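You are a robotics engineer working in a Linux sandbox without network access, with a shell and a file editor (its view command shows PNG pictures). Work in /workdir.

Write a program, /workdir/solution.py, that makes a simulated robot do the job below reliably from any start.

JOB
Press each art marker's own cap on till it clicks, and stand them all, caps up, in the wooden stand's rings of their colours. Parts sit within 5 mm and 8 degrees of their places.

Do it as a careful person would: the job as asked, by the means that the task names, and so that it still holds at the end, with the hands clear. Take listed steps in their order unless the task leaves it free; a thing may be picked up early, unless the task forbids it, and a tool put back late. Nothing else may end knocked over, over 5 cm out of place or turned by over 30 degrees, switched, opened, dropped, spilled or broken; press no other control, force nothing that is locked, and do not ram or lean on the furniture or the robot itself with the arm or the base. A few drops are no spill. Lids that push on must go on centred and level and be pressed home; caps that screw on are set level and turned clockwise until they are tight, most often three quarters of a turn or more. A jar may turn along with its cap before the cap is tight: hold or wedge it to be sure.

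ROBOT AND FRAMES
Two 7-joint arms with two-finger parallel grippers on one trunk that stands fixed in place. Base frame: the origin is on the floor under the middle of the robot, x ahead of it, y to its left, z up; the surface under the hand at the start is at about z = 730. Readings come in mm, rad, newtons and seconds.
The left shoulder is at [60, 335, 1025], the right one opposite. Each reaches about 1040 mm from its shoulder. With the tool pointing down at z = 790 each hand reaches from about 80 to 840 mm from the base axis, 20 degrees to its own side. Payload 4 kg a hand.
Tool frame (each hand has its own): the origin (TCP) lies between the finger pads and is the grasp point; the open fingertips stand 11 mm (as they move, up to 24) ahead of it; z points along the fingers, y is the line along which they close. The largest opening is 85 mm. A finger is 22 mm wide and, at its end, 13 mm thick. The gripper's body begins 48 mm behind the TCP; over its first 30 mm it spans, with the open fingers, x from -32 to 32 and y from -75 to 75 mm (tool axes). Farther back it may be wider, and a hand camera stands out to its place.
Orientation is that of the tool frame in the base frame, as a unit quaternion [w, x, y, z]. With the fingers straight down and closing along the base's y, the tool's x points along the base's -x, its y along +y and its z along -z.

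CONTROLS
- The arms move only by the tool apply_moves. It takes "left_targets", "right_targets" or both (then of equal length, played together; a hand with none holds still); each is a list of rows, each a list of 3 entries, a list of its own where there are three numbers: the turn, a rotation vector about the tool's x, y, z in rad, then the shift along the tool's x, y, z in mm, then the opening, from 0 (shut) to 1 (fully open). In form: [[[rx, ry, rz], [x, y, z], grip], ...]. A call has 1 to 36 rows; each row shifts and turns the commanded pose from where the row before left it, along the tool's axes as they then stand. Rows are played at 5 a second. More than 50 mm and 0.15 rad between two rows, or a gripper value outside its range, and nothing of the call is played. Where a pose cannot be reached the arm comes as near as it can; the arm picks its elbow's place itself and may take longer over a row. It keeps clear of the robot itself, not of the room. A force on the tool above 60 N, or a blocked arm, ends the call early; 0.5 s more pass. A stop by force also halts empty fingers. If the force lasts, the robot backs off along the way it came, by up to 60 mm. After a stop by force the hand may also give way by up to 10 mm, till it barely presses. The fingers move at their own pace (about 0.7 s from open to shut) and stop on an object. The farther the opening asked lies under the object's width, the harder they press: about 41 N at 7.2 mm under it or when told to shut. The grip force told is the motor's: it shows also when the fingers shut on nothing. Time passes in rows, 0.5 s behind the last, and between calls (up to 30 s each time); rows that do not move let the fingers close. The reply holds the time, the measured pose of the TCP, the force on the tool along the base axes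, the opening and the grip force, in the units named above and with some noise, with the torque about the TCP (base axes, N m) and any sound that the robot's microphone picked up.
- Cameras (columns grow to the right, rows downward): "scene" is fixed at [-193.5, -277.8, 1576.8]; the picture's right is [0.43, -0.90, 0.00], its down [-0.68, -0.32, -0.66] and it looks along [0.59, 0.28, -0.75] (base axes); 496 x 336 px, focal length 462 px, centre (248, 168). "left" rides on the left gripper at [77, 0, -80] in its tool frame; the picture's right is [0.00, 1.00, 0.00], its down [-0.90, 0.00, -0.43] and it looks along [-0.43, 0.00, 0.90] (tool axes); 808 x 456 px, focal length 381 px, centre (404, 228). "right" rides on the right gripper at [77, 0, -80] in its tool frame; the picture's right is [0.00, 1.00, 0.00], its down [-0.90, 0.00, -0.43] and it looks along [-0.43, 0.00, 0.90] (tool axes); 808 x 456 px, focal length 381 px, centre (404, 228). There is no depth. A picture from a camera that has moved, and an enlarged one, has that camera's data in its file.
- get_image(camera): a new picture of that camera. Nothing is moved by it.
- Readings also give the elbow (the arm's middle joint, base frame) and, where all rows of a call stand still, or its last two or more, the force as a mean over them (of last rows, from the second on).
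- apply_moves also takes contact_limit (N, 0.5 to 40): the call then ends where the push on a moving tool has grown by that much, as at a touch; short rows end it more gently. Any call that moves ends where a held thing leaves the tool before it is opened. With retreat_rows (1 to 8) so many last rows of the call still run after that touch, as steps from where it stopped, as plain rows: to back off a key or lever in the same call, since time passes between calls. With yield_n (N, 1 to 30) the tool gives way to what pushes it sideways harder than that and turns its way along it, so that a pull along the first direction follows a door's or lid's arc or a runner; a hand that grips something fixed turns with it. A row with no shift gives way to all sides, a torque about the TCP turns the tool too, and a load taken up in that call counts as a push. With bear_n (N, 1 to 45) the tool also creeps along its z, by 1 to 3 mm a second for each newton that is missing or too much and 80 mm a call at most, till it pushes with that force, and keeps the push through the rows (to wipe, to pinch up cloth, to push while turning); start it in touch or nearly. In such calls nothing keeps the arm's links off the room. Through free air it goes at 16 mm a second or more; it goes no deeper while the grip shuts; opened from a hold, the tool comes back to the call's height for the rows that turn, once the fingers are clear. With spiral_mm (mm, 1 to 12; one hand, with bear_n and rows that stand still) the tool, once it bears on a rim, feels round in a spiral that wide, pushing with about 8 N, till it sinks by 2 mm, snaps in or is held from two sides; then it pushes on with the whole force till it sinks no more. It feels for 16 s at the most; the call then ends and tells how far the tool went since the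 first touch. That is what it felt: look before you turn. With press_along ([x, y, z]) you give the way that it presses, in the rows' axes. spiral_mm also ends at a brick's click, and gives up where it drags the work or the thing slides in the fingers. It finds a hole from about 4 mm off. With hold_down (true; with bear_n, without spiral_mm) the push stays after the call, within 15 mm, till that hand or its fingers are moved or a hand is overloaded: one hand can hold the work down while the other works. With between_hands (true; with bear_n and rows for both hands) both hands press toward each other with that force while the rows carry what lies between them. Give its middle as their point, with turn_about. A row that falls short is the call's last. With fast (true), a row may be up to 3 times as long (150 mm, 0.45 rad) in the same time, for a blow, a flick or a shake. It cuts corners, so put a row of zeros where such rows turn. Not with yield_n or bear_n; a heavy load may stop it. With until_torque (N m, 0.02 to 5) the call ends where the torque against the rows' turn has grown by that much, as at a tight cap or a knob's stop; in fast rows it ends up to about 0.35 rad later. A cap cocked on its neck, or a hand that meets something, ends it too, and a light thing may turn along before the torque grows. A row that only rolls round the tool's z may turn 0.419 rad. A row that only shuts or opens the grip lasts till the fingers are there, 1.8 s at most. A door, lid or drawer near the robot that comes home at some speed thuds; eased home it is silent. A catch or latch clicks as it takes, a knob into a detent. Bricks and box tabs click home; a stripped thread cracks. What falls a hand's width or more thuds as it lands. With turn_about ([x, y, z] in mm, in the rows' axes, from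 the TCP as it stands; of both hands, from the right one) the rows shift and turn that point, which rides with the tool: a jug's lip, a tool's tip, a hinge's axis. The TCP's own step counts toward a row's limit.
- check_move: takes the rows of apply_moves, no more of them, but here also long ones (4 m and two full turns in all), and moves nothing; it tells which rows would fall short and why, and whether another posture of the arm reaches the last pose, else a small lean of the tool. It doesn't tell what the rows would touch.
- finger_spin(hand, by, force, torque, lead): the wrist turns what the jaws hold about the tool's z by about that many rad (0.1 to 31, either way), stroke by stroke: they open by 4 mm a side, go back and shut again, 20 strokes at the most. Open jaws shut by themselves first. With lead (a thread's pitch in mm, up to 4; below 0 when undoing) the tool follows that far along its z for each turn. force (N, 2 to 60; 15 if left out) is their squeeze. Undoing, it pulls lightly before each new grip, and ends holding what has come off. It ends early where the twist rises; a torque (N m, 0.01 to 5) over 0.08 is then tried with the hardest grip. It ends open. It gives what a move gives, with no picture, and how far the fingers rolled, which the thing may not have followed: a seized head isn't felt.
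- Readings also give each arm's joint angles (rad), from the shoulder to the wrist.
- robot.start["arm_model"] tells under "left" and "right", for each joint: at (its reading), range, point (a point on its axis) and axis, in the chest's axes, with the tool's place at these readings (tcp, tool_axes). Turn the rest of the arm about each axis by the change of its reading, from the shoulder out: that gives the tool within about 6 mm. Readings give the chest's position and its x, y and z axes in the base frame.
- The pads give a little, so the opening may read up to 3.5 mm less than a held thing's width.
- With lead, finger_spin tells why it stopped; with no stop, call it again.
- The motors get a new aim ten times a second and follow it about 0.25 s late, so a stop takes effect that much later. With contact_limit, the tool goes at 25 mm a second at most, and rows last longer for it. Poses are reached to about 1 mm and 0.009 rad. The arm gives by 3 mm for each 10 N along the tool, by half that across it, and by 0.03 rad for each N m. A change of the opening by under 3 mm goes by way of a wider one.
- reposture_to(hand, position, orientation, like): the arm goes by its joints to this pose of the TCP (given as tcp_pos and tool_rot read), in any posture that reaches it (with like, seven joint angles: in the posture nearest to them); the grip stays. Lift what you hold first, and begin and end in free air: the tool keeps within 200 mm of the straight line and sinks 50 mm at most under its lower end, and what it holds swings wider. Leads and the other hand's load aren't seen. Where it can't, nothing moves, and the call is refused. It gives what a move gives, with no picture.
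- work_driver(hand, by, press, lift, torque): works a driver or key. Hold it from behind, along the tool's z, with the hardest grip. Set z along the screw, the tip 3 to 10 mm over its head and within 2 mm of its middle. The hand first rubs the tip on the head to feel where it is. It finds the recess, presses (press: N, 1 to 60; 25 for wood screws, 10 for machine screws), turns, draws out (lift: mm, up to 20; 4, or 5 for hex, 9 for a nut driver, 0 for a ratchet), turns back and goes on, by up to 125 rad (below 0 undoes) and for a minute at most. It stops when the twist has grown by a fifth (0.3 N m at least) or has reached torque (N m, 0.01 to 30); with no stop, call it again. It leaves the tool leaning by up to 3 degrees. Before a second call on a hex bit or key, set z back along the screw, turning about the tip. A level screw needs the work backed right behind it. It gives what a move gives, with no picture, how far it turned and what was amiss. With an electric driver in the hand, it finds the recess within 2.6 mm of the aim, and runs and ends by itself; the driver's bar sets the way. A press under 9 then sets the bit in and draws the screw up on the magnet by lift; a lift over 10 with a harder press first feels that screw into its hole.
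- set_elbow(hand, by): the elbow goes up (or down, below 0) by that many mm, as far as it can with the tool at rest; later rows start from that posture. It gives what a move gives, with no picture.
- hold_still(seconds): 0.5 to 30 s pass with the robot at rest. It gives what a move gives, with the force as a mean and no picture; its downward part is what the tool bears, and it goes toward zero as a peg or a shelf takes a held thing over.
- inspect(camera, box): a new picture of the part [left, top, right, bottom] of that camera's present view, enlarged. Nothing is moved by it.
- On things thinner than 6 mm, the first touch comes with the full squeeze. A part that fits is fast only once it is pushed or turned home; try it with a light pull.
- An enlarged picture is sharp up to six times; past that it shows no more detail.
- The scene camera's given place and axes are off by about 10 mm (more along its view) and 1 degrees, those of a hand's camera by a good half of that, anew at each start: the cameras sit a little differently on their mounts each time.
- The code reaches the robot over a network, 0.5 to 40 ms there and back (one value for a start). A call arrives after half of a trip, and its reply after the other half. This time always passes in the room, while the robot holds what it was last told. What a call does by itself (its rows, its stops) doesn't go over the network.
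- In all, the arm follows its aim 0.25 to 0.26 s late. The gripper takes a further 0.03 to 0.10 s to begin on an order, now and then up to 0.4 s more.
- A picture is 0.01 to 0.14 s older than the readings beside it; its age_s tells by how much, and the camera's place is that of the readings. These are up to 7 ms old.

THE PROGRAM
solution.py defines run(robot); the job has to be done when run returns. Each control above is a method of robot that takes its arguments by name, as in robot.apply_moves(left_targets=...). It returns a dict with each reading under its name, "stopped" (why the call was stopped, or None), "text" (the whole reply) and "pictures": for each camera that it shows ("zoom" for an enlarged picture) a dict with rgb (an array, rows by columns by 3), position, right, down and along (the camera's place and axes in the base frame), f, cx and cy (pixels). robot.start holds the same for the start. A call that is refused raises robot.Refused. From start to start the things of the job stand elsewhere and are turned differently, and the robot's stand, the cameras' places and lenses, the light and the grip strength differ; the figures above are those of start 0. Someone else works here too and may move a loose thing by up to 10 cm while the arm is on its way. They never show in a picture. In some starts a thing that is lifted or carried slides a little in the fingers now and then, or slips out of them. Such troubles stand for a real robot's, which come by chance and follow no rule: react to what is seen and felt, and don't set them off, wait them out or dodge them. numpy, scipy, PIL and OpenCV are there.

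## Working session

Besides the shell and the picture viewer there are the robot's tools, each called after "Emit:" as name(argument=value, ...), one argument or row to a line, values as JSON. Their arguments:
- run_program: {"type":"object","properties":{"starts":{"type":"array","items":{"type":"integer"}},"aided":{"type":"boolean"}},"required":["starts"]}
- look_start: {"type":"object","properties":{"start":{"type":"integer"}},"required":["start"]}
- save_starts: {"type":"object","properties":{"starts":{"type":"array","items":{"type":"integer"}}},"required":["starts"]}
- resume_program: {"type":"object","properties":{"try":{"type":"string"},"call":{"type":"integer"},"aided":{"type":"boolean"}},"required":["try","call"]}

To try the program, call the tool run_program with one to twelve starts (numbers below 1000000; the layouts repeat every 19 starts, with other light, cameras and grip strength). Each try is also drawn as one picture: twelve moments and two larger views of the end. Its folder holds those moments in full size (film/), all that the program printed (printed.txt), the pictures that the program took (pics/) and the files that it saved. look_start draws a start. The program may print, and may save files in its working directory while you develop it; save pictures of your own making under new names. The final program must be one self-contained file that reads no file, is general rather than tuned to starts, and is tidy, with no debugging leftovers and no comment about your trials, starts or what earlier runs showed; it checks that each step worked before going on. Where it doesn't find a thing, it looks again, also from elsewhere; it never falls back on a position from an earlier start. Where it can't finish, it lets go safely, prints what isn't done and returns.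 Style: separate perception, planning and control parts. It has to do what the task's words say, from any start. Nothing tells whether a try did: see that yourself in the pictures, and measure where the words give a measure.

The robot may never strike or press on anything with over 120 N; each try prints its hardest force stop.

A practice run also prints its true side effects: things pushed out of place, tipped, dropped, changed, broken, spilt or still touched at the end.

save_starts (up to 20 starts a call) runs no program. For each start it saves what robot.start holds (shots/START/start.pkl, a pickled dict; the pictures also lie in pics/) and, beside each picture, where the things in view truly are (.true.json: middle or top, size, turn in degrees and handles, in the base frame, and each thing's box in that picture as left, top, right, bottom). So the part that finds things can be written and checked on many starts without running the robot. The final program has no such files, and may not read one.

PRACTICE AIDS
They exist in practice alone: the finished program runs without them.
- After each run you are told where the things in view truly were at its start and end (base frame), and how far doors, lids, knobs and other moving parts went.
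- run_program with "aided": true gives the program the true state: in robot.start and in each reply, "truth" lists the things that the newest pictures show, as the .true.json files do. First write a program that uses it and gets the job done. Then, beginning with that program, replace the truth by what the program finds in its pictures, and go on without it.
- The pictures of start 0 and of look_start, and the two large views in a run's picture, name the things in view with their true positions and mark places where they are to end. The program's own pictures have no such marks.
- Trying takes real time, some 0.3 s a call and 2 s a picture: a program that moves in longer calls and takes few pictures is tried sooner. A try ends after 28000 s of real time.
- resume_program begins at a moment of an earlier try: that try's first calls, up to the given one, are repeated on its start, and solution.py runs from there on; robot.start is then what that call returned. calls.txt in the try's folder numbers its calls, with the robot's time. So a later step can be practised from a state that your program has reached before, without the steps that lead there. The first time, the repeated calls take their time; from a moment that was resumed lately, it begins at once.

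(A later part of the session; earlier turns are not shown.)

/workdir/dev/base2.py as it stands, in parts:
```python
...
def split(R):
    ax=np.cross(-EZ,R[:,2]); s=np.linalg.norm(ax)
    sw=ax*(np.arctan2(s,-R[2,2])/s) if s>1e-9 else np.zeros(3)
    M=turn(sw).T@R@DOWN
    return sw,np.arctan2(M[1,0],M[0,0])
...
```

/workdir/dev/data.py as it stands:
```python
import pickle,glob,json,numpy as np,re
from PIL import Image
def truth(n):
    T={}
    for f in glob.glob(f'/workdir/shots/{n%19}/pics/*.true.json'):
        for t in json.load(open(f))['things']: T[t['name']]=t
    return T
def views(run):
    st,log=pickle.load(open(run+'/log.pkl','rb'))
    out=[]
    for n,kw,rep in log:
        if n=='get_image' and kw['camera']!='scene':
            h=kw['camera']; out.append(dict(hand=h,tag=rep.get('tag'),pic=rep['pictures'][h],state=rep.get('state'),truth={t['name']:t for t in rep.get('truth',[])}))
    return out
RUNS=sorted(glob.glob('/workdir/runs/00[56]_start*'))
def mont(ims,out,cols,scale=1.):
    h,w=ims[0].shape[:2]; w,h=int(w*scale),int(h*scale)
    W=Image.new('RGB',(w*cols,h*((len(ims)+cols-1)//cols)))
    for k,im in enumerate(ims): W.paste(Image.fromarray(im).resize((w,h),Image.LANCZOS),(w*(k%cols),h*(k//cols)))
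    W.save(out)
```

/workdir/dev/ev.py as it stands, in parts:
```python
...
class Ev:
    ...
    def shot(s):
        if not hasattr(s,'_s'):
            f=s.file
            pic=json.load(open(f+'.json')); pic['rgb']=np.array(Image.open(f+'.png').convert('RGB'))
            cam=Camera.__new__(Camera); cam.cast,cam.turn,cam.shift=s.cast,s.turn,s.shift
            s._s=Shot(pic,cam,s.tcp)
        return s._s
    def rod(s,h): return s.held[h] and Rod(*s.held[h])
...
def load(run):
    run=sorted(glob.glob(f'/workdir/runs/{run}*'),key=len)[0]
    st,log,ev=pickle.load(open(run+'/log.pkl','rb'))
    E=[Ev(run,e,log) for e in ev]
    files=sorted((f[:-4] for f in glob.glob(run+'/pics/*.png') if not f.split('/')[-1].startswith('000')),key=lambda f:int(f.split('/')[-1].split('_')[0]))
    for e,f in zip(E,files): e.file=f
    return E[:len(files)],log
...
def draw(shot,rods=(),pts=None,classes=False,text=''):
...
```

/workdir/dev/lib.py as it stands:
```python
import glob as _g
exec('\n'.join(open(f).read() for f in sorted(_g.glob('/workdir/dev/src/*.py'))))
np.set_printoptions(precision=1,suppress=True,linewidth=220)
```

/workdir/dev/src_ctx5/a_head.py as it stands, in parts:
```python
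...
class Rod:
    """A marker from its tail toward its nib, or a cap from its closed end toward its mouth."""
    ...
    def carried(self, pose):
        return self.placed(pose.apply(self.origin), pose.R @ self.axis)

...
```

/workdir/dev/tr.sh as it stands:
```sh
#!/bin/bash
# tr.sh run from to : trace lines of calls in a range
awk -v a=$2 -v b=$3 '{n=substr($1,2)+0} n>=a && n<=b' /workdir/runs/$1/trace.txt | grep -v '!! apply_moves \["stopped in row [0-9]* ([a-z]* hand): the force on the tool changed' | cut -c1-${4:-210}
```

Emit:
run_program(
  starts=[33,34,35,36,37,38,39,40,41,42,43,44],
)

```text
start 33: the program ran to its end; ended at 939 s after 546 calls; force stops 0; side effects: none; picture: runs/014_start33/film.png
truly, at the start (base frame, mm): marker stand middle [503.0, -8.0, 761.0], turned -139.0 degrees; red art marker middle [575.0, 220.0, 738.0], turned -92.0 degrees; orange art marker middle [375.0, 186.0, 738.0], turned -90.0 degrees; yellow art marker middle [565.0, 124.0, 738.0], turned -85.0 degrees; green art marker middle [398.0, 297.0, 738.0], turned -91.0 degrees; teal art marker middle [400.0, 137.0, 738.0], turned -82.0 degrees; blue art marker middle [567.0, 171.0, 738.0], turned -85.0 degrees; purple art marker middle [418.0, 258.0, 738.0], turned -87.0 degrees; pink art marker middle [569.0, 309.0, 738.0], turned -90.0 degrees; red art marker cap middle [341.0, -198.0, 740.0], turned 83.0 degrees; orange art marker cap middle [454.0, -255.0, 740.0], turned 88.0 degrees; yellow art marker cap middle [390.0, -332.0, 740.0], turned 105.0 degrees; green art marker cap middle [460.0, -141.0, 740.0], turned 78.0 degrees; teal art marker cap middle [524.0, -291.0, 740.0], turned 90.0 degrees; blue art marker cap middle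 [374.0, -285.0, 740.0], turned 105.0 degrees; purple art marker cap middle [521.0, -175.0, 740.0], turned 101.0 degrees
truly, at the end (base frame, mm): marker stand middle [503.0, -8.0, 761.0], turned -139.0 degrees; red art marker middle [537.0, 52.0, 805.0], turned -83.0 degrees; orange art marker middle [505.0, 24.0, 805.0], turned -5.0 degrees; yellow art marker middle [471.0, -4.0, 805.0], turned 0.0 degrees; green art marker middle [438.0, -34.0, 805.0], turned 0.0 degrees; teal art marker middle [568.0, 17.0, 823.0], turned -91.0 degrees; blue art marker middle [535.0, -12.0, 823.0], turned 2.0 degrees; purple art marker middle [502.0, -40.0, 823.0], turned -104.0 degrees; pink art marker middle [470.0, -70.0, 823.0], turned 1.0 degrees; red art marker cap middle [537.0, 53.0, 859.0], turned 176.0 degrees; orange art marker cap middle [504.0, 24.0, 859.0], turned -90.0 degrees; yellow art marker cap middle [470.0, -4.0, 859.0], turned -111.0 degrees; green art marker cap middle [437.0, -34.0, 859.0], turned -74.0 degrees; teal art marker cap middle [568.0, 18.0, 877.0], turned 180.0 degrees; blue art marker cap middle [534.0, -12.0, 877.0], turned -102.0 degrees; purple art marker cap middle [502.0, -39.0, 877.0], turned 170.0 degrees
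A step did not work: the capped marker had slid in the right hand.
A step did not work: the capped marker had slid in the right hand.
All markers are capped and stand.

start 34: the program ran to its end; ended at 952 s after 558 calls; force stops 0; side effects: none; picture: runs/014_start34/film.png
truly, at the start (base frame, mm): marker stand middle [499.0, -22.0, 761.0], turned 119.0 degrees; red art marker middle [579.0, 238.0, 738.0], turned -88.0 degrees; orange art marker middle [420.0, 189.0, 738.0], turned -95.0 degrees; yellow art marker middle [596.0, 144.0, 738.0], turned -87.0 degrees; green art marker middle [418.0, 275.0, 738.0], turned -84.0 degrees; teal art marker middle [385.0, 118.0, 738.0], turned -88.0 degrees; blue art marker middle [578.0, 195.0, 738.0], turned -84.0 degrees; purple art marker middle [414.0, 233.0, 738.0], turned -89.0 degrees; pink art marker middle [629.0, 277.0, 738.0], turned -92.0 degrees; red art marker cap middle [378.0, -198.0, 740.0], turned 87.0 degrees; orange art marker cap middle [461.0, -258.0, 740.0], turned 83.0 degrees; yellow art marker cap middle [407.0, -307.0, 740.0], turned 103.0 degrees; green art marker cap middle [534.0, -152.0, 740.0], turned 85.0 degrees; teal art marker cap middle [469.0, -320.0, 740.0], turned 84.0 degrees; blue art marker cap middle [392.0, -264.0, 740.0], turned 106.0 degrees; purple art marker cap middle [501.0, -203.0, 740.0], turned 99.0 degrees
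truly, at the end (base frame, mm): marker stand middle [499.0, -22.0, 761.0], turned 119.0 degrees; red art marker middle [552.0, -68.0, 805.0], turned -47.0 degrees; orange art marker middle [530.0, -30.0, 805.0], turned -28.0 degrees; yellow art marker middle [509.0, 8.0, 805.0], turned -89.0 degrees; green art marker middle [487.0, 47.0, 805.0], turned -94.0 degrees; teal art marker middle [510.0, -92.0, 823.0], turned -70.0 degrees; blue art marker middle [488.0, -54.0, 823.0], turned -67.0 degrees; purple art marker middle [467.0, -15.0, 823.0], turned -74.0 degrees; pink art marker middle [446.0, 23.0, 823.0], turned -68.0 degrees; red art marker cap middle [551.0, -67.0, 859.0], turned -140.0 degrees; orange art marker cap middle [529.0, -30.0, 859.0], turned -114.0 degrees; yellow art marker cap middle [509.0, 9.0, 859.0], turned 172.0 degrees; green art marker cap middle [487.0, 48.0, 859.0], turned -171.0 degrees; teal art marker cap middle [510.0, -92.0, 877.0], turned -160.0 degrees; blue art marker cap middle [488.0, -53.0, 877.0], turned -169.0 degrees; purple art marker cap middle [466.0, -14.0, 877.0], turned -158.0 degrees
A step did not work: the capped marker had slid in the right hand.
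A step did not work: the capped marker had slid in the right hand.
A step did not work: the marker hung badly in the fingers.
All markers are capped and stand.

start 35: the program ran to its end; ended at 916 s after 550 calls; force stops 0; side effects: none; picture: runs/014_start35/film.png
truly, at the start (base frame, mm): marker stand middle [396.0, -19.0, 761.0], turned 126.0 degrees; red art marker middle [487.0, 223.0, 738.0], turned -89.0 degrees; orange art marker middle [298.0, 192.0, 738.0], turned -95.0 degrees; yellow art marker middle [475.0, 111.0, 738.0], turned -93.0 degrees; green art marker middle [319.0, 274.0, 738.0], turned -92.0 degrees; teal art marker middle [305.0, 143.0, 738.0], turned -94.0 degrees; blue art marker middle [472.0, 182.0, 738.0], turned -87.0 degrees; purple art marker middle [313.0, 236.0, 738.0], turned -93.0 degrees; pink art marker middle [473.0, 288.0, 738.0], turned -92.0 degrees; red art marker cap middle [274.0, -206.0, 740.0], turned 85.0 degrees; orange art marker cap middle [333.0, -255.0, 740.0], turned 83.0 degrees; yellow art marker cap middle [242.0, -318.0, 740.0], turned 97.0 degrees; green art marker cap middle [372.0, -166.0, 740.0], turned 77.0 degrees; teal art marker cap middle [343.0, -301.0, 740.0], turned 78.0 degrees; blue art marker cap middle [268.0, -269.0, 740.0], turned 104.0 degrees; purple art marker cap middle [371.0, -205.0, 740.0], turned 95.0 degrees
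truly, at the end (base frame, mm): marker stand middle [396.0, -19.0, 761.0], turned 126.0 degrees; red art marker middle [453.0, -57.0, 805.0], turned -89.0 degrees; orange art marker middle [427.0, -22.0, 805.0], turned -102.0 degrees; yellow art marker middle [402.0, 14.0, 805.0], turned -90.0 degrees; green art marker middle [375.0, 49.0, 805.0], turned -89.0 degrees; teal art marker middle [415.0, -86.0, 823.0], turned -69.0 degrees; blue art marker middle [389.0, -51.0, 823.0], turned -65.0 degrees; purple art marker middle [363.0, -15.0, 823.0], turned -69.0 degrees; pink art marker middle [337.0, 21.0, 823.0], turned -65.0 degrees; red art marker cap middle [453.0, -56.0, 859.0], turned 170.0 degrees; orange art marker cap middle [427.0, -21.0, 859.0], turned 170.0 degrees; yellow art marker cap middle [402.0, 15.0, 859.0], turned -179.0 degrees; green art marker cap middle [376.0, 49.0, 859.0], turned 161.0 degrees; teal art marker cap middle [414.0, -85.0, 877.0], turned -166.0 degrees; blue art marker cap middle [388.0, -50.0, 877.0], turned -155.0 degrees; purple art marker cap middle [363.0, -14.0, 877.0], turned -170.0 degrees
All markers are capped and stand.

start 36: the program ran to its end; ended at 1316 s after 820 calls; force stops 0; side effects: none; picture: runs/014_start36/film.png
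truly, at the start (base frame, mm): marker stand middle [352.0, -17.0, 761.0], turned 45.0 degrees; red art marker middle [496.0, 217.0, 738.0], turned -91.0 degrees; orange art marker middle [271.0, 180.0, 738.0], turned -83.0 degrees; yellow art marker middle [456.0, 112.0, 738.0], turned -86.0 degrees; green art marker middle [286.0, 278.0, 738.0], turned -84.0 degrees; teal art marker middle [275.0, 116.0, 738.0], turned -88.0 degrees; blue art marker middle [535.0, 175.0, 738.0], turned -93.0 degrees; purple art marker middle [285.0, 224.0, 738.0], turned -86.0 degrees; pink art marker middle [464.0, 280.0, 738.0], turned -94.0 degrees; red art marker cap middle [267.0, -205.0, 740.0], turned 83.0 degrees; orange art marker cap middle [400.0, -249.0, 740.0], turned 95.0 degrees; yellow art marker cap middle [274.0, -341.0, 740.0], turned 104.0 degrees; green art marker cap middle [403.0, -149.0, 740.0], turned 85.0 degrees; teal art marker cap middle [357.0, -323.0, 740.0], turned 84.0 degrees; blue art marker cap middle [281.0, -251.0, 740.0], turned 97.0 degrees; purple art marker cap middle [394.0, -207.0, 740.0], turned 102.0 degrees
truly, at the end (base frame, mm): marker stand middle [352.0, -17.0, 761.0], turned 45.0 degrees; red art marker middle [322.0, -81.0, 805.0], turned -90.0 degrees; orange art marker middle [354.0, -50.0, 805.0], turned -11.0 degrees; yellow art marker middle [385.0, -18.0, 805.0], turned 6.0 degrees; green art marker middle [415.0, 13.0, 805.0], turned 4.0 degrees; teal art marker middle [288.0, -47.0, 823.0], turned -94.0 degrees; blue art marker middle [319.0, -15.0, 823.0], turned 79.0 degrees; purple art marker middle [351.0, 15.0, 823.0], turned -85.0 degrees; pink art marker middle [382.0, 48.0, 823.0], turned -145.0 degrees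; red art marker cap middle [323.0, -80.0, 859.0], turned 169.0 degrees; orange art marker cap middle [353.0, -50.0, 859.0], turned -94.0 degrees; yellow art marker cap middle [384.0, -19.0, 859.0], turned -84.0 degrees; green art marker cap middle [414.0, 13.0, 859.0], turned -90.0 degrees; teal art marker cap middle [288.0, -46.0, 877.0], turned 168.0 degrees; blue art marker cap middle [318.0, -15.0, 877.0], turned -85.0 degrees; purple art marker cap middle [351.0, 16.0, 877.0], turned 179.0 degrees
A step did not work: the marker was no longer in its place.
A step did not work: the fingers met something above the marker.
A step did not work: the fingers met something above the marker.
A step did not work: the fingers met something above the marker.
A step did not work: the fingers met something above the marker.
A step did not work: the fingers met something above the marker.
A step did not work: the fingers met something above the marker.
A step did not work: the fingers met something above the marker.
A step did not work: the fingers met something above the marker.
A step did not work: the fingers met something above the marker.
A step did not work: the fingers met something above the marker.
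A step did not work: the fingers met something above the marker.
A step did not work: the fingers met something above the marker.
A step did not work: the fingers met something above the marker.
A step did not work: the fingers met something above the marker.
A step did not work: the fingers met something above the marker.
A step did not work: the fingers met something above the marker.
A step did not work: the fingers met something above the marker.
A step did not work: the fingers met something above the marker.
A step did not work: the fingers met something above the marker.
A step did not work: the fingers met something above the marker.
A step did not work: the fingers met something above the marker.
A step did not work: the fingers met something above the marker.
A step did not work: the fingers met something above the marker.
All markers are capped and stand.

start 37: the program ran to its end; ended at 1060 s after 633 calls; force stops 0; side effects: none; picture: runs/014_start37/film.png
truly, at the start (base frame, mm): marker stand middle [458.0, 109.0, 761.0], turned 146.0 degrees; red art marker middle [554.0, 329.0, 738.0], turned -87.0 degrees; orange art marker middle [336.0, 279.0, 738.0], turned -91.0 degrees; yellow art marker middle [507.0, 235.0, 738.0], turned -84.0 degrees; green art marker middle [370.0, 395.0, 738.0], turned -85.0 degrees; teal art marker middle [325.0, 235.0, 738.0], turned -86.0 degrees; blue art marker middle [542.0, 285.0, 738.0], turned -93.0 degrees; purple art marker middle [387.0, 325.0, 738.0], turned -96.0 degrees; pink art marker middle [555.0, 396.0, 738.0], turned -96.0 degrees; red art marker cap middle [359.0, -110.0, 740.0], turned 88.0 degrees; orange art marker cap middle [407.0, -163.0, 740.0], turned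 87.0 degrees; yellow art marker cap middle [346.0, -226.0, 740.0], turned 107.0 degrees; green art marker cap middle [475.0, -35.0, 740.0], turned 84.0 degrees; teal art marker cap middle [421.0, -201.0, 740.0], turned 86.0 degrees; blue art marker cap middle [289.0, -141.0, 740.0], turned 97.0 degrees; purple art marker cap middle [419.0, -118.0, 740.0], turned 92.0 degrees
truly, at the end (base frame, mm): marker stand middle [458.0, 109.0, 761.0], turned 146.0 degrees; red art marker middle [525.0, 91.0, 805.0], turned -49.0 degrees; orange art marker middle [489.0, 115.0, 805.0], turned -74.0 degrees; yellow art marker middle [452.0, 141.0, 805.0], turned -71.0 degrees; green art marker middle [416.0, 166.0, 805.0], turned -76.0 degrees; teal art marker middle [498.0, 52.0, 823.0], turned -98.0 degrees; blue art marker middle [462.0, 76.0, 823.0], turned -45.0 degrees; purple art marker middle [426.0, 102.0, 823.0], turned -39.0 degrees; pink art marker middle [390.0, 126.0, 823.0], turned -43.0 degrees; red art marker cap middle [524.0, 92.0, 859.0], turned -141.0 degrees; orange art marker cap middle [489.0, 116.0, 859.0], turned -164.0 degrees; yellow art marker cap middle [452.0, 142.0, 859.0], turned -178.0 degrees; green art marker cap middle [416.0, 167.0, 859.0], turned -164.0 degrees; teal art marker cap middle [498.0, 53.0, 877.0], turned 177.0 degrees; blue art marker cap middle [462.0, 77.0, 877.0], turned -147.0 degrees; purple art marker cap middle [426.0, 103.0, 877.0], turned -132.0 degrees
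A step did not work: the marker was no longer in its place.
A step did not work: the capped marker had slid in the left hand.
A step did not work: the right hand did not get hold of the marker.
A step did not work: the right hand did not get hold of the marker.
A step did not work: the capped marker had slid in the right hand.
A step did not work: the marker hung badly in the fingers.
All markers are capped and stand.

start 38: the program ran to its end; ended at 995 s after 605 calls; force stops 0; side effects: none; picture: runs/014_start38/film.png
truly, at the start (base frame, mm): marker stand middle [388.0, -24.0, 761.0], turned 88.0 degrees; red art marker middle [485.0, 242.0, 738.0], turned -87.0 degrees; orange art marker middle [307.0, 181.0, 738.0], turned -82.0 degrees; yellow art marker middle [485.0, 134.0, 738.0], turned -88.0 degrees; green art marker middle [281.0, 278.0, 738.0], turned -84.0 degrees; teal art marker middle [334.0, 125.0, 738.0], turned -95.0 degrees; blue art marker middle [486.0, 169.0, 738.0], turned -89.0 degrees; purple art marker middle [277.0, 226.0, 738.0], turned -90.0 degrees; pink art marker middle [526.0, 306.0, 738.0], turned -93.0 degrees; red art marker cap middle [291.0, -197.0, 740.0], turned 88.0 degrees; orange art marker cap middle [445.0, -246.0, 740.0], turned 96.0 degrees; yellow art marker cap middle [291.0, -315.0, 740.0], turned 102.0 degrees; green art marker cap middle [395.0, -150.0, 740.0], turned 85.0 degrees; teal art marker cap middle [360.0, -321.0, 740.0], turned 77.0 degrees; blue art marker cap middle [264.0, -273.0, 740.0], turned 101.0 degrees; purple art marker cap middle [351.0, -212.0, 740.0], turned 97.0 degrees
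truly, at the end (base frame, mm): marker stand middle [388.0, -24.0, 761.0], turned 88.0 degrees; red art marker middle [409.0, -90.0, 805.0], turned -90.0 degrees; orange art marker middle [411.0, -47.0, 805.0], turned -57.0 degrees; yellow art marker middle [412.0, -2.0, 805.0], turned -76.0 degrees; green art marker middle [415.0, 42.0, 805.0], turned -91.0 degrees; teal art marker middle [361.0, -89.0, 823.0], turned -94.0 degrees; blue art marker middle [363.0, -46.0, 823.0], turned -89.0 degrees; purple art marker middle [364.0, -1.0, 823.0], turned -92.0 degrees; pink art marker middle [366.0, 43.0, 823.0], turned -90.0 degrees; red art marker cap middle [409.0, -89.0, 859.0], turned 165.0 degrees; orange art marker cap middle [410.0, -46.0, 859.0], turned -145.0 degrees; yellow art marker cap middle [412.0, -1.0, 859.0], turned -178.0 degrees; green art marker cap middle [414.0, 43.0, 859.0], turned -167.0 degrees; teal art marker cap middle [361.0, -88.0, 877.0], turned 170.0 degrees; blue art marker cap middle [363.0, -45.0, 877.0], turned 179.0 degrees; purple art marker cap middle [364.0, 0.0, 877.0], turned 168.0 degrees
A step did not work: the marker was no longer in its place.
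All markers are capped and stand.

start 39: the program ran to its end; ended at 917 s after 544 calls; force stops 0; side effects: none; picture: runs/014_start39/film.png
truly, at the start (base frame, mm): marker stand middle [633.0, -51.0, 761.0], turned 179.0 degrees; red art marker middle [695.0, 216.0, 738.0], turned -91.0 degrees; orange art marker middle [511.0, 171.0, 738.0], turned -87.0 degrees; yellow art marker middle [653.0, 129.0, 738.0], turned -83.0 degrees; green art marker middle [493.0, 273.0, 738.0], turned -83.0 degrees; teal art marker middle [502.0, 69.0, 738.0], turned -80.0 degrees; blue art marker middle [674.0, 176.0, 738.0], turned -89.0 degrees; purple art marker middle [479.0, 231.0, 738.0], turned -92.0 degrees; pink art marker middle [719.0, 302.0, 738.0], turned -87.0 degrees; red art marker cap middle [469.0, -206.0, 740.0], turned 84.0 degrees; orange art marker cap middle [610.0, -266.0, 740.0], turned 91.0 degrees; yellow art marker cap middle [498.0, -334.0, 740.0], turned 107.0 degrees; green art marker cap middle [616.0, -153.0, 740.0], turned 86.0 degrees; teal art marker cap middle [643.0, -354.0, 740.0], turned 92.0 degrees; blue art marker cap middle [456.0, -269.0, 740.0], turned 102.0 degrees; purple art marker cap middle [539.0, -209.0, 740.0], turned 96.0 degrees
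truly, at the end (base frame, mm): marker stand middle [633.0, -51.0, 761.0], turned 179.0 degrees; yellow art marker middle [611.0, -27.0, 805.0], turned -44.0 degrees; green art marker middle [568.0, -27.0, 805.0], turned -40.0 degrees; blue art marker middle [654.0, -76.0, 823.0], turned -10.0 degrees; purple art marker middle [610.0, -76.0, 823.0], turned -14.0 degrees; pink art marker middle [566.0, -73.0, 823.0], turned -10.0 degrees; orange art marker cap middle [655.0, -28.0, 859.0], turned -124.0 degrees; yellow art marker cap middle [610.0, -26.0, 859.0], turned -135.0 degrees; green art marker cap middle [567.0, -26.0, 859.0], turned -123.0 degrees; blue art marker cap middle [653.0, -76.0, 877.0], turned -100.0 degrees; purple art marker cap middle [609.0, -75.0, 877.0], turned -100.0 degrees; pink art marker cap middle [565.0, -73.0, 877.0], turned -100.0 degrees; cartridge box middle [570.0, -420.0, 738.0], turned -96.0 degrees; pastel box middle [470.0, -420.0, 739.0], turned -86.0 degrees; nib tin middle [665.0, -420.0, 738.0], turned -87.0 degrees; pink mailer left inner wall middle [520.0, -528.0, 731.0], turned to -0.0 degrees (shut 90.0, open 0.0)
truly, parts that move: pink mailer left inner wall turns from 90 (shut) to 0 (open) degrees: -0 at the start, -0 to -0 on the way, -0 at the end
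A step did not work: the marker was no longer in its place.
All markers are capped and stand.

start 40: the program ran to its end; ended at 920 s after 554 calls; force stops 0; side effects: none; picture: runs/014_start40/film.png
truly, at the start (base frame, mm): marker stand middle [376.0, -1.0, 761.0], turned -37.0 degrees; red art marker middle [499.0, 240.0, 738.0], turned -86.0 degrees; orange art marker middle [314.0, 176.0, 738.0], turned -81.0 degrees; yellow art marker middle [479.0, 141.0, 738.0], turned -85.0 degrees; green art marker middle [299.0, 288.0, 738.0], turned -90.0 degrees; teal art marker middle [327.0, 132.0, 738.0], turned -91.0 degrees; blue art marker middle [464.0, 180.0, 738.0], turned -88.0 degrees; purple art marker middle [309.0, 242.0, 738.0], turned -92.0 degrees; pink art marker middle [465.0, 301.0, 738.0], turned -86.0 degrees; red art marker cap middle [308.0, -200.0, 740.0], turned 88.0 degrees; orange art marker cap middle [460.0, -247.0, 740.0], turned 97.0 degrees; yellow art marker cap middle [304.0, -315.0, 740.0], turned 105.0 degrees; green art marker cap middle [372.0, -149.0, 740.0], turned 79.0 degrees; teal art marker cap middle [385.0, -310.0, 740.0], turned 81.0 degrees; blue art marker cap middle [252.0, -268.0, 740.0], turned 103.0 degrees; purple art marker cap middle [372.0, -198.0, 740.0], turned 96.0 degrees
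truly, at the end (base frame, mm): marker stand middle [376.0, -1.0, 761.0], turned -37.0 degrees; red art marker middle [309.0, 19.0, 805.0], turned 9.0 degrees; orange art marker middle [345.0, -8.0, 805.0], turned -3.0 degrees; yellow art marker middle [380.0, -33.0, 805.0], turned -90.0 degrees; green art marker middle [414.0, -60.0, 805.0], turned -76.0 degrees; teal art marker middle [337.0, 58.0, 823.0], turned -85.0 degrees; blue art marker middle [373.0, 32.0, 823.0], turned 136.0 degrees; purple art marker middle [409.0, 5.0, 823.0], turned 130.0 degrees; pink art marker middle [444.0, -22.0, 823.0], turned 136.0 degrees; red art marker cap middle [308.0, 19.0, 859.0], turned -89.0 degrees; orange art marker cap middle [344.0, -8.0, 859.0], turned -88.0 degrees; yellow art marker cap middle [380.0, -32.0, 859.0], turned 180.0 degrees; green art marker cap middle [414.0, -60.0, 859.0], turned -169.0 degrees; teal art marker cap middle [337.0, 59.0, 877.0], turned 166.0 degrees; blue art marker cap middle [374.0, 31.0, 877.0], turned 44.0 degrees; purple art marker cap middle [409.0, 5.0, 877.0], turned 42.0 degrees
All markers are capped and stand.

start 41: the program ran to its end; ended at 895 s after 531 calls; force stops 0; side effects: none; picture: runs/014_start41/film.png
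truly, at the start (base frame, mm): marker stand middle [353.0, 8.0, 761.0], turned 32.0 degrees; red art marker middle [473.0, 223.0, 738.0], turned -90.0 degrees; orange art marker middle [314.0, 183.0, 738.0], turned -96.0 degrees; yellow art marker middle [453.0, 131.0, 738.0], turned -84.0 degrees; green art marker middle [272.0, 292.0, 738.0], turned -92.0 degrees; teal art marker middle [295.0, 134.0, 738.0], turned -90.0 degrees; blue art marker middle [501.0, 169.0, 738.0], turned -88.0 degrees; purple art marker middle [293.0, 232.0, 738.0], turned -92.0 degrees; pink art marker middle [460.0, 289.0, 738.0], turned -92.0 degrees; red art marker cap middle [252.0, -203.0, 740.0], turned 84.0 degrees; orange art marker cap middle [345.0, -264.0, 740.0], turned 82.0 degrees; yellow art marker cap middle [285.0, -328.0, 740.0], turned 106.0 degrees; green art marker cap middle [324.0, -147.0, 740.0], turned 77.0 degrees; teal art marker cap middle [360.0, -307.0, 740.0], turned 82.0 degrees; blue art marker cap middle [283.0, -276.0, 740.0], turned 102.0 degrees; purple art marker cap middle [353.0, -208.0, 740.0], turned 96.0 degrees
truly, at the end (base frame, mm): marker stand middle [353.0, 8.0, 761.0], turned 32.0 degrees; red art marker middle [310.0, -47.0, 805.0], turned -94.0 degrees; orange art marker middle [347.0, -25.0, 805.0], turned -15.0 degrees; yellow art marker middle [385.0, -2.0, 805.0], turned -4.0 degrees; green art marker middle [422.0, 23.0, 805.0], turned -4.0 degrees; teal art marker middle [285.0, -7.0, 823.0], turned -98.0 degrees; blue art marker middle [322.0, 17.0, 823.0], turned -160.0 degrees; purple art marker middle [359.0, 40.0, 823.0], turned -160.0 degrees; pink art marker middle [397.0, 64.0, 823.0], turned -158.0 degrees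; red art marker cap middle [310.0, -46.0, 859.0], turned 171.0 degrees; orange art marker cap middle [346.0, -25.0, 859.0], turned -95.0 degrees; yellow art marker cap middle [384.0, -2.0, 859.0], turned -95.0 degrees; green art marker cap middle [421.0, 23.0, 859.0], turned -96.0 degrees; teal art marker cap middle [286.0, -7.0, 877.0], turned 154.0 degrees; blue art marker cap middle [323.0, 17.0, 877.0], turned 112.0 degrees; purple art marker cap middle [360.0, 41.0, 877.0], turned 97.0 degrees
All markers are capped and stand.

start 42: the program ran to its end; ended at 1957 s after 1266 calls; force stops 2, the hardest at 63 N; side effects: none; picture: runs/014_start42/film.png
truly, at the start (base frame, mm): marker stand middle [401.0, 14.0, 761.0], turned 170.0 degrees; red art marker middle [511.0, 275.0, 738.0], turned -83.0 degrees; orange art marker middle [358.0, 228.0, 738.0], turned -86.0 degrees; yellow art marker middle [535.0, 173.0, 738.0], turned -87.0 degrees; green art marker middle [348.0, 334.0, 738.0], turned -92.0 degrees; teal art marker middle [367.0, 169.0, 738.0], turned -74.0 degrees; blue art marker middle [544.0, 215.0, 738.0], turned -87.0 degrees; purple art marker middle [330.0, 269.0, 738.0], turned -90.0 degrees; pink art marker middle [506.0, 324.0, 738.0], turned -85.0 degrees; red art marker cap middle [344.0, -174.0, 740.0], turned 91.0 degrees; orange art marker cap middle [464.0, -208.0, 740.0], turned 92.0 degrees; yellow art marker cap middle [347.0, -277.0, 740.0], turned 103.0 degrees; green art marker cap middle [403.0, -106.0, 740.0], turned 77.0 degrees; teal art marker cap middle [553.0, -237.0, 740.0], turned 98.0 degrees; blue art marker cap middle [336.0, -234.0, 740.0], turned 103.0 degrees; purple art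 marker cap middle [408.0, -169.0, 740.0], turned 98.0 degrees
truly, at the end (base frame, mm): marker stand middle [401.0, 14.0, 761.0], turned 170.0 degrees; red art marker middle [469.0, 26.0, 805.0], turned -90.0 degrees; orange art marker middle [426.0, 34.0, 805.0], turned -46.0 degrees; yellow art marker middle [383.0, 42.0, 805.0], turned -45.0 degrees; green art marker middle [340.0, 51.0, 805.0], turned -51.0 degrees; teal art marker middle [460.0, -21.0, 823.0], turned -70.0 degrees; blue art marker middle [418.0, -13.0, 823.0], turned -21.0 degrees; purple art marker middle [375.0, -5.0, 823.0], turned 96.0 degrees; pink art marker middle [332.0, 3.0, 823.0], turned -70.0 degrees; red art marker cap middle [469.0, 27.0, 859.0], turned 177.0 degrees; orange art marker cap middle [425.0, 35.0, 859.0], turned -133.0 degrees; yellow art marker cap middle [382.0, 42.0, 859.0], turned -134.0 degrees; green art marker cap middle [339.0, 51.0, 859.0], turned -140.0 degrees; teal art marker cap middle [460.0, -20.0, 877.0], turned -159.0 degrees; blue art marker cap middle [417.0, -13.0, 877.0], turned -122.0 degrees; purple art marker cap middle [376.0, -5.0, 877.0], turned 40.0 degrees
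A step did not work: a move ended early: stopped in row 2 (right hand): the held thing left the tool; the commanded pose is now the measured one.
The purple cap slipped out of the right hand.
A step did not work: the cap was no longer in its place.
A step did not work: the cap was no longer in its place.
A step did not work: the cap was no longer in its place.
A step did not work: the cap was no longer in its place.
A step did not work: the cap had slid in the right hand.
A step did not work: the cap was not seen from close by.
A step did not work: the cap had slid in the right hand.
A step did not work: the cap had slid in the right hand.
A step did not work: the cap was no longer in its place.
A step did not work: a move ended early: stopped in row 2 (right hand): the force on the tool passed its limit at 62 N (the readings are from after the stop); the commanded pose is now the measured one.
A step did not work: the cap had slid in the right hand.
A step did not work: the cap had slid in the right hand.
A step did not work: the cap had slid in the right hand.
A step did not work: the cap was no longer in its place.
A step did not work: a move ended early: stopped in row 2 (right hand): the force on the tool passed its limit at 63 N (the readings are from after the stop); the commanded pose is now the measured one.
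All markers are capped and stand.

start 43: the program ran to its end; ended at 935 s after 544 calls; force stops 0; side effects: none; picture: runs/014_start43/film.png
truly, at the start (base frame, mm): marker stand middle [482.0, -27.0, 761.0], turned -164.0 degrees; red art marker middle [561.0, 220.0, 738.0], turned -88.0 degrees; orange art marker middle [404.0, 177.0, 738.0], turned -85.0 degrees; yellow art marker middle [572.0, 136.0, 738.0], turned -85.0 degrees; green art marker middle [401.0, 285.0, 738.0], turned -90.0 degrees; teal art marker middle [419.0, 131.0, 738.0], turned -89.0 degrees; blue art marker middle [554.0, 171.0, 738.0], turned -90.0 degrees; purple art marker middle [389.0, 225.0, 738.0], turned -92.0 degrees; pink art marker middle [601.0, 294.0, 738.0], turned -91.0 degrees; red art marker cap middle [360.0, -215.0, 740.0], turned 87.0 degrees; orange art marker cap middle [515.0, -257.0, 740.0], turned 92.0 degrees; yellow art marker cap middle [396.0, -320.0, 740.0], turned 105.0 degrees; green art marker cap middle [468.0, -152.0, 740.0], turned 79.0 degrees; teal art marker cap middle [497.0, -308.0, 740.0], turned 84.0 degrees; blue art marker cap middle [326.0, -268.0, 740.0], turned 100.0 degrees; purple art marker cap middle [449.0, -216.0, 740.0], turned 96.0 degrees
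truly, at the end (base frame, mm): marker stand middle [482.0, -27.0, 761.0], turned -164.0 degrees; red art marker middle [538.0, 16.0, 805.0], turned -89.0 degrees; orange art marker middle [495.0, 3.0, 805.0], turned -24.0 degrees; yellow art marker middle [454.0, -10.0, 805.0], turned -25.0 degrees; green art marker middle [411.0, -21.0, 805.0], turned -20.0 degrees; teal art marker middle [551.0, -31.0, 823.0], turned -45.0 degrees; blue art marker middle [510.0, -44.0, 823.0], turned 6.0 degrees; purple art marker middle [467.0, -55.0, 823.0], turned 5.0 degrees; pink art marker middle [426.0, -69.0, 823.0], turned 7.0 degrees; red art marker cap middle [538.0, 17.0, 859.0], turned 171.0 degrees; orange art marker cap middle [495.0, 3.0, 859.0], turned -109.0 degrees; yellow art marker cap middle [453.0, -10.0, 859.0], turned -127.0 degrees; green art marker cap middle [411.0, -21.0, 859.0], turned -110.0 degrees; teal art marker cap middle [551.0, -31.0, 877.0], turned -136.0 degrees; blue art marker cap middle [509.0, -44.0, 877.0], turned -86.0 degrees; purple art marker cap middle [466.0, -55.0, 877.0], turned -79.0 degrees
A step did not work: the capped marker had slid in the left hand.
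All markers are capped and stand.

start 44: the program ran to its end; ended at 963 s after 582 calls; force stops 0; side effects: none; picture: runs/014_start44/film.png
truly, at the start (base frame, mm): marker stand middle [680.0, -35.0, 761.0], turned 5.0 degrees; red art marker middle [757.0, 235.0, 738.0], turned -82.0 degrees; orange art marker middle [598.0, 172.0, 738.0], turned -92.0 degrees; yellow art marker middle [735.0, 94.0, 738.0], turned -90.0 degrees; green art marker middle [569.0, 301.0, 738.0], turned -83.0 degrees; teal art marker middle [665.0, 130.0, 738.0], turned -92.0 degrees; blue art marker middle [767.0, 172.0, 738.0], turned -92.0 degrees; purple art marker middle [590.0, 243.0, 738.0], turned -86.0 degrees; pink art marker middle [755.0, 277.0, 738.0], turned -91.0 degrees; red art marker cap middle [595.0, -216.0, 740.0], turned 92.0 degrees; orange art marker cap middle [658.0, -272.0, 740.0], turned 86.0 degrees; yellow art marker cap middle [525.0, -347.0, 740.0], turned 100.0 degrees; green art marker cap middle [689.0, -126.0, 740.0], turned 86.0 degrees; teal art marker cap middle [718.0, -312.0, 740.0], turned 80.0 degrees; blue art marker cap middle [520.0, -258.0, 740.0], turned 98.0 degrees; purple art marker cap middle [699.0, -188.0, 740.0], turned 102.0 degrees
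truly, at the end (base frame, mm): marker stand middle [680.0, -35.0, 761.0], turned 5.0 degrees; red art marker middle [616.0, -64.0, 805.0], turned -90.0 degrees; orange art marker middle [659.0, -61.0, 805.0], turned -25.0 degrees; pink art marker middle [743.0, -5.0, 823.0], turned 10.0 degrees; pink art marker cap middle [742.0, -6.0, 877.0], turned -80.0 degrees; pastel box middle [570.0, -420.0, 739.0], turned -86.0 degrees; cartridge box middle [670.0, -420.0, 738.0], turned -96.0 degrees; pink mailer left inner wall middle [620.0, -528.0, 731.0], turned to -0.0 degrees (shut 90.0, open 0.0); nib tin middle [765.0, -420.0, 738.0], turned -87.0 degrees; pink mailer left wall top middle [620.0, -558.0, 731.0], turned to -0.0 degrees (shut 90.0, open 0.0); pink mailer left outer wall middle [620.0, -589.0, 731.0], turned to -0.0 degrees (shut 90.0, open 0.0); pink mailer left front ear middle [544.0, -599.0, 731.0], turned to -0.0 degrees (shut 90.0, open 0.0); pink mailer left back ear middle [695.0, -599.0, 731.0], turned to 0.0 degrees (shut 90.0, open 0.0)
truly, parts that move: pink mailer left inner wall turns from 90 (shut) to 0 (open) degrees: -0 at the start, -0 to -0 on the way, -0 at the end; pink mailer left wall top turns from 90 (shut) to 0 (open) degrees: -0 at the start, -0 to -0 on the way, -0 at the end; pink mailer left outer wall turns from 90 (shut) to 0 (open) degrees: -0 at the start, -0 to -0 on the way, -0 at the end; pink mailer left front ear turns from 90 (shut) to 0 (open) degrees: -0 at the start, -0 to -0 on the way, -0 at the end; pink mailer left back ear turns from 90 (shut) to 0 (open) degrees: 0 at the start, 0 to 0 on the way, 0 at the end
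All markers are capped and stand.
```

```bash
cd /workdir/dev; grep -n "MISHAP\|> finish\|> lay_down\|> search" ../runs/014_start36/trace.txt | cut -c1-110 | awk 'NR<=30'; echo; grep -n "MISHAP\|> finish\|> lay_down\|> search\|put_back" ../runs/014_start42/trace.txt | cut -c1-110
```

```text
2:[23] > finish red t=44 sw 27 15
24:[83] > finish orange t=147 sw 39 39
26:[83] > search orange marker t=147 sw 39 39
47:[148] > finish yellow t=255 sw 29 64
69:[213] > finish green t=365 sw 29 67
91:[272] > finish teal t=470 sw 41 68
93:[272] > search teal marker t=470 sw 41 68
114:[343] > finish blue t=586 sw 29 37
117:[355] MISHAP fetch the marker was no longer in its place
121:[367] MISHAP fetch the fingers met something above the marker
125:[376] MISHAP fetch the fingers met something above the marker
129:[385] MISHAP fetch the fingers met something above the marker
133:[394] MISHAP fetch the fingers met something above the marker
137:[403] MISHAP fetch the fingers met something above the marker
138:[403] > finish purple t=664 sw 28 17
160:[463] > finish pink t=762 sw 36 48
164:[475] MISHAP fetch the fingers met something above the marker
168:[485] MISHAP fetch the fingers met something above the marker
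172:[493] MISHAP fetch the fingers met something above the marker
176:[501] MISHAP fetch the fingers met something above the marker
180:[512] MISHAP fetch the fingers met something above the marker
184:[520] MISHAP fetch the fingers met something above the marker
194:[541] > finish blue t=876 sw 42 28
198:[550] MISHAP fetch the fingers met something above the marker
202:[559] MISHAP fetch the fingers met something above the marker
206:[568] MISHAP fetch the fingers met something above the marker
210:[584] MISHAP fetch the fingers met something above the marker
214:[593] MISHAP fetch the fingers met something above the marker
218:[601] MISHAP fetch the fingers met something above the marker
219:[601] > finish pink t=968 sw 25 28

2:[23] > finish red t=44 sw 28 17
4:[23] > search red marker t=44 sw 28 17
25:[95] > finish orange t=160 sw 29 51
47:[158] > finish yellow t=263 sw 30 59
49:[158] > search yellow marker t=263 sw 30 59
70:[232] > finish green t=381 sw 28 56
92:[297] > finish teal t=486 sw 41 54
114:[358] > finish blue t=591 sw 28 57
136:[423] > finish purple t=697 sw 43 64
151:[457] MISHAP press_cap a move ended early: stopped in row 2 (right hand): the held thing left the tool; th
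153:[458] > search purple cap t=752 sw 33 44
154:[467] > lay_down left t=769 sw 27 43
157:[484] > search purple cap t=798 sw 46 29
159:[513] MISHAP fetch the cap was no longer in its place
166:[533] MISHAP fetch the cap was no longer in its place
169:[540] MISHAP fetch the cap was no longer in its place
172:[547] MISHAP fetch the cap was no longer in its place
177:[558] > lay_down right t=893 sw 26 30
180:[569] MISHAP fetch the cap had slid in the right hand
181:[569] > lay_down left t=914 sw 26 21
184:[580] > finish pink t=931 sw 23 21
211:[665] > finish purple t=1069 sw 42 19
217:[680] > search purple cap t=1088 sw 24 25
218:[694] > search purple cap t=1103 sw 24 32
219:[709] > search purple cap t=1122 sw 24 32
220:[724] > search purple cap t=1140 sw 24 32
221:[746] > search purple cap t=1167 sw 16 43
222:[761] MISHAP fetch the cap was not seen from close by
224:[764] > search purple cap t=1187 sw 16 42
225:[782] > search purple cap t=1208 sw 16 42
229:[808] > lay_down right t=1239 sw 16 47
232:[819] MISHAP fetch the cap had slid in the right hand
234:[822] > search purple cap t=1261 sw 16 29
238:[847] > lay_down right t=1289 sw 16 48
242:[861] > search purple cap t=1322 sw 16 24
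246:[892] > lay_down right t=1358 sw 16 32
249:[903] MISHAP fetch the cap had slid in the right hand
251:[906] > search purple cap t=1382 sw 15 22
253:[926] MISHAP fetch the cap was no longer in its place
258:[937] > lay_down right t=1417 sw 15 36
264:[958] MISHAP fetch a move ended early: stopped in row 2 (right hand): the force on the tool passed its lim
280:[974] > lay_down right t=1478 sw 15 38
291:[985] MISHAP fetch the cap had slid in the right hand
292:[985] > lay_down left t=1497 sw 16 26
329:[1021] > finish purple t=1558 sw 42 28
351:[1042] > lay_down right t=1586 sw 25 32
365:[1056] > search purple cap t=1618 sw 24 25
391:[1088] > lay_down right t=1656 sw 16 35
402:[1099] MISHAP fetch the cap had slid in the right hand
406:[1102] > search purple cap t=1680 sw 16 20
427:[1128] > lay_down right t=1711 sw 16 52
438:[1139] MISHAP fetch the cap had slid in the right hand
448:[1148] MISHAP fetch the cap was no longer in its place
459:[1158] > lay_down right t=1752 sw 16 38
480:[1180] MISHAP fetch a move ended early: stopped in row 2 (right hand): the force on the tool passed its li
495:[1195] > lay_down right t=1814 sw 16 30
```

```bash
cd /workdir/dev; ./tr.sh 014_start36 343 404 170 | head -30;  ./tr.sh 014_start36 463 476 170;  ./tr.sh 014_start36 541 900 170 | grep -v "^.*> fetch" | awk 'NR<=6 || (NR>18)' | head -70; cat t23.py
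```

```text
[343] > finish blue t=586 sw 29 37
[343] > fetch blue marker t=586 sw 29 37
[354]    lying blue marker NOT SEEN
[355] MISHAP fetch the marker was no longer in its place
[355] > fetch blue marker t=602 sw 40 17
[366]    feel left True went 18.5 of 27.0 z 763.6 F [-0.2 -0.3  0.6] tip None
[367] MISHAP fetch the fingers met something above the marker
[367] > fetch blue marker t=617 sw 37 17
[375]    feel left True went 17.8 of 27.0 z 764.1 F [-0.2 -0.9  1.7] tip None
[376] MISHAP fetch the fingers met something above the marker
[376] > fetch blue marker t=628 sw 34 17
[384]    feel left True went 18.8 of 27.0 z 763.6 F [-1.  -0.7  0.2] tip None
[385] MISHAP fetch the fingers met something above the marker
[385] > fetch blue marker t=640 sw 31 17
[393]    feel left True went 18.2 of 27.0 z 763.7 F [0.2 0.3 0.3] tip None
[394] MISHAP fetch the fingers met something above the marker
[394] > fetch blue marker t=652 sw 29 17
[402]    feel left True went 17.9 of 27.0 z 763.5 F [ 0.  -0.3  0.8] tip None
[403] MISHAP fetch the fingers met something above the marker
[403] > finish purple t=664 sw 28 17
[403] > fetch purple marker t=664 sw 28 17
[463] > finish pink t=762 sw 36 48
[463] > fetch pink marker t=762 sw 36 48
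[474]    feel left True went 17.2 of 27.0 z 764.3 F [ 0.8 -0.5  1.1] tip None
[475] MISHAP fetch the fingers met something above the marker
[475] > fetch pink marker t=779 sw 51 26
[541]    standing blue NOT SEEN
[541]    standing pink NOT SEEN
[541] > finish blue t=876 sw 42 28
[549]    feel left True went 17.7 of 27.0 z 763.3 F [0.3 0.  0. ] tip None
[550] MISHAP fetch the fingers met something above the marker
[558]    feel left True went 18.8 of 27.0 z 763.8 F [ 0.3 -0.2  1.2] tip None
[622]    feel left True went 18.4 of 27.0 z 763.2 F [-0.4 -0.2  0.4] tip None
[623] MISHAP fetch the fingers met something above the marker
[632]    feel left True went 17.8 of 27.0 z 763.7 F [-0.3  0.4  1. ] tip None
[633] MISHAP fetch the fingers met something above the marker
[640]    feel left True went 19.9 of 27.0 z 762.5 F [0.1 0.  1.1] tip None
[641] MISHAP fetch the fingers met something above the marker
[650]    feel left True went 18.8 of 27.0 z 763.1 F [0.8 0.1 0. ] tip None
[651] MISHAP fetch the fingers met something above the marker
[660]    feel left True went 19.0 of 27.0 z 763.3 F [ 0.1 -0.5  0.2] tip None
[661] MISHAP fetch the fingers met something above the marker
[661] > inspect t=1047 sw 42 27
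[665]    standing red NOT SEEN
[665]    standing blue NOT SEEN
[665]    standing pink NOT SEEN
[672]    standing blue NOT SEEN
[672]    standing pink NOT SEEN
[678]    standing blue NOT SEEN
[678]    standing pink NOT SEEN
[683]    standing blue NOT SEEN
[683]    standing pink NOT SEEN
[683] > finish blue t=1088 sw 42 27
[691]    feel left True went 21.1 of 27.0 z 760.8 F [-0.6  0.8  1.1] tip None
[694]    held marker mid [-9.9 -0.1 22.8] d [-0.6 -0.4 -1.1] daxis [ 0.  -3.9  0. ] score 0.61
[703]    feel right True went 23.8 of 27.0 z 756.0 F [ 0.2 -0.4  0.4] tip None
[706]    held cap mid [-0.5 -0.2 18.6] d [ 0.  -0.3  0.5] daxis [0.1 0.7 0.4] score 0.86
[706] > press_cap t=1117 sw 34 35
[712]    held marker mid [-10.3   0.1  22.4] d [-0.4  0.2 -0.5] daxis [ 0.  -1.7 -0.3] score 0.55
[713]    held cap mid [-0.2  0.  18.4] d [ 0.3  0.2 -0.2] daxis [-0.   0.2 -0.1] score 1.00
[713]    offered dnib [0.2 5.2 1. ] score 0.49
[716]    !! apply_moves ['heard: snap', "stopped in row 19 (right hand): the force on the tool changed by as much as was asked; the commanded pose now lies on the row's l
[716]    feel right True went 46.5 of 55.0 z 966.1 F [-0.7 -2.1 -1.4] tip [ 323.4 -227.4  944.1]
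[718] > hand_over t=1143 sw 39 69
[722]    held capped marker mid [-5.  -0.  23.6] d [ 0.9 -0.9  0.1] daxis [-0.   0.4  0.1] score 0.63
[725]    feel right False went 33.2 of 32.0 z 1025.4 F [-0.5  0.1  0.3] tip None
[728] > stand_up t=1160 sw 76 45
[734]    held capped marker mid [ 3.4 -0.3 76.5] d [-0.4  0.5  2.7] daxis [ 0.   0.1 -0. ] score 0.90
[741]    feel right True went 49.3 of 62.0 z 901.5 F [ 0.8 -0.8  1.5] tip [319.  -14.9 754. ]
[744] > finish pink t=1190 sw 29 63
[752]    feel left True went 23.9 of 27.0 z 754.2 F [ 0.7 -0.3  0.4] tip None
[755]    held marker mid [ 1.4  0.  15.9] d [ 0.  -0.4 -1. ] daxis [ 0.  -1.8 -0.3] score 0.61
[755] > search pink cap t=1204 sw 37 62
[767]    feel right True went 23.0 of 27.0 z 755.9 F [-0.2 -0.8  0.9] tip None
[770]    held cap mid [ 0.7 -0.  17.6] d [ 0.9 -0.4 -0.3] daxis [-0.   0.9 -0.1] score 0.85
[770] > press_cap t=1227 sw 37 34
[777]    held marker mid [ 1.2 -0.  15.9] d [-0.2 -0.1 -0. ] daxis [-0.  -0.6  0.2] score 0.54
[778]    held cap mid [ 0.6 -0.1 17.7] d [-0.1 -0.   0. ] daxis [0.  0.  0.1] score 1.00
[778]    offered dnib [-0.1  2.5  0.8] score 0.44
[783]    !! apply_moves ['heard: snap', "stopped in row 19 (right hand): the force on the tool changed by as much as was asked; the commanded pose now lies on the row's l
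[783]    feel right True went 46.7 of 55.0 z 963.5 F [-0.4 -1.9  0. ] tip [ 324.  -229.4  941.7]
[785] > hand_over t=1257 sw 37 48
[790]    held capped marker mid [ 5.1 -0.  16.2] d [-0.  -0.5 -0. ] daxis [ 0.  -1.  -0.4] score 0.21
[794]    feel right False went 31.6 of 32.0 z 1023.0 F [0.1 0.  0. ] tip None
[797] > stand_up t=1276 sw 72 54
[803]    held capped marker mid [ 6.   0.2 75.9] d [0.3 0.3 1.1] daxis [-0.9 -0.1  0.1] score 0.61
[810]    feel right True went 50.2 of 62.0 z 902.2 F [ 0.9 -1.3  0.4] tip [382.9  47.8 755. ]
[813] > inspect t=1302 sw 29 38
"""pre-grip pictures"""
from ev import *
import sys
ims=[]
for a in sys.argv[1:]:
    run,k=a.split(':'); E=[e for e in load(run)[0] if 'grip' in e.where]
    for i in k.split(','):
        e=E[int(i)]; ims.append(draw(e.shot,[Rod(*e.target)],text=f'{run[9:]} {e.call}')[:,284:524])
mont(ims,'m.png',6,1)
```

```bash
cd /workdir/dev; cat > t28.py <<'E'
"""pictures of a run by call numbers: run c1,c2,... [cols scale]"""
from ev import *
import sys
E,log=load(sys.argv[1]); ims=[]
for c in sys.argv[2].split(','):
    e=min(E,key=lambda e:abs(e.call-int(c)))
    rods=[Rod(*e.target)] if hasattr(e,'target') else []
    if e.held[e.hand]: rods.append(e.rod(e.hand).carried(e.shot.tool))
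    print(e.call,e.hand,e.where[-3:],np.round(e.tcp),'z',np.round(e.shot.tool.R[:,2],2).tolist(),'x',np.round(e.shot.tool.R[:,0],2).tolist(),[np.round(r.middle) for r in rods])
    ims.append(draw(e.shot,rods,text=str(e.call)))
mont(ims,'m.png',int(sys.argv[3]) if len(sys.argv)>3 else 2,float(sys.argv[4]) if len(sys.argv)>4 else 1)
E
python t28.py 014_start36 351,354,362,365,470,473,690,751 2 0.9
```

```text
348 left ['fetch', 'pick_up', 'approach'] [522. 176. 882.] z [0.09, -0.01, -1.0] x [0.99, -0.06, 0.09] []
354 left ['fetch', 'pick_up', 'grip'] [531. 175. 780.] z [0.09, -0.01, -1.0] x [0.99, -0.06, 0.09] [array([535., 175., 738.])]
361 left ['fetch', 'pick_up', 'approach'] [499. 230. 882.] z [0.01, 0.26, -0.96] x [1.0, -0.04, -0.0] []
365 left ['fetch', 'pick_up', 'grip'] [500. 255. 782.] z [0.01, 0.26, -0.97] x [1.0, -0.04, -0.0] [array([501., 267., 738.])]
468 left ['fetch', 'pick_up', 'approach'] [461. 279. 886.] z [0.0, -0.0, -1.0] x [1.0, -0.07, 0.0] []
473 left ['fetch', 'pick_up', 'grip'] [463. 296. 781.] z [-0.01, -0.26, -0.97] x [1.0, -0.03, -0.0] [array([464., 284., 738.])]
690 left ['fetch', 'pick_up', 'grip'] [510. 250. 781.] z [0.01, 0.26, -0.97] x [1.0, -0.04, 0.0] [array([501., 262., 738.])]
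751 left ['fetch', 'pick_up', 'grip'] [464. 286. 778.] z [0.0, -0.0, -1.0] x [1.0, -0.02, 0.0] [array([464., 286., 738.])]
```

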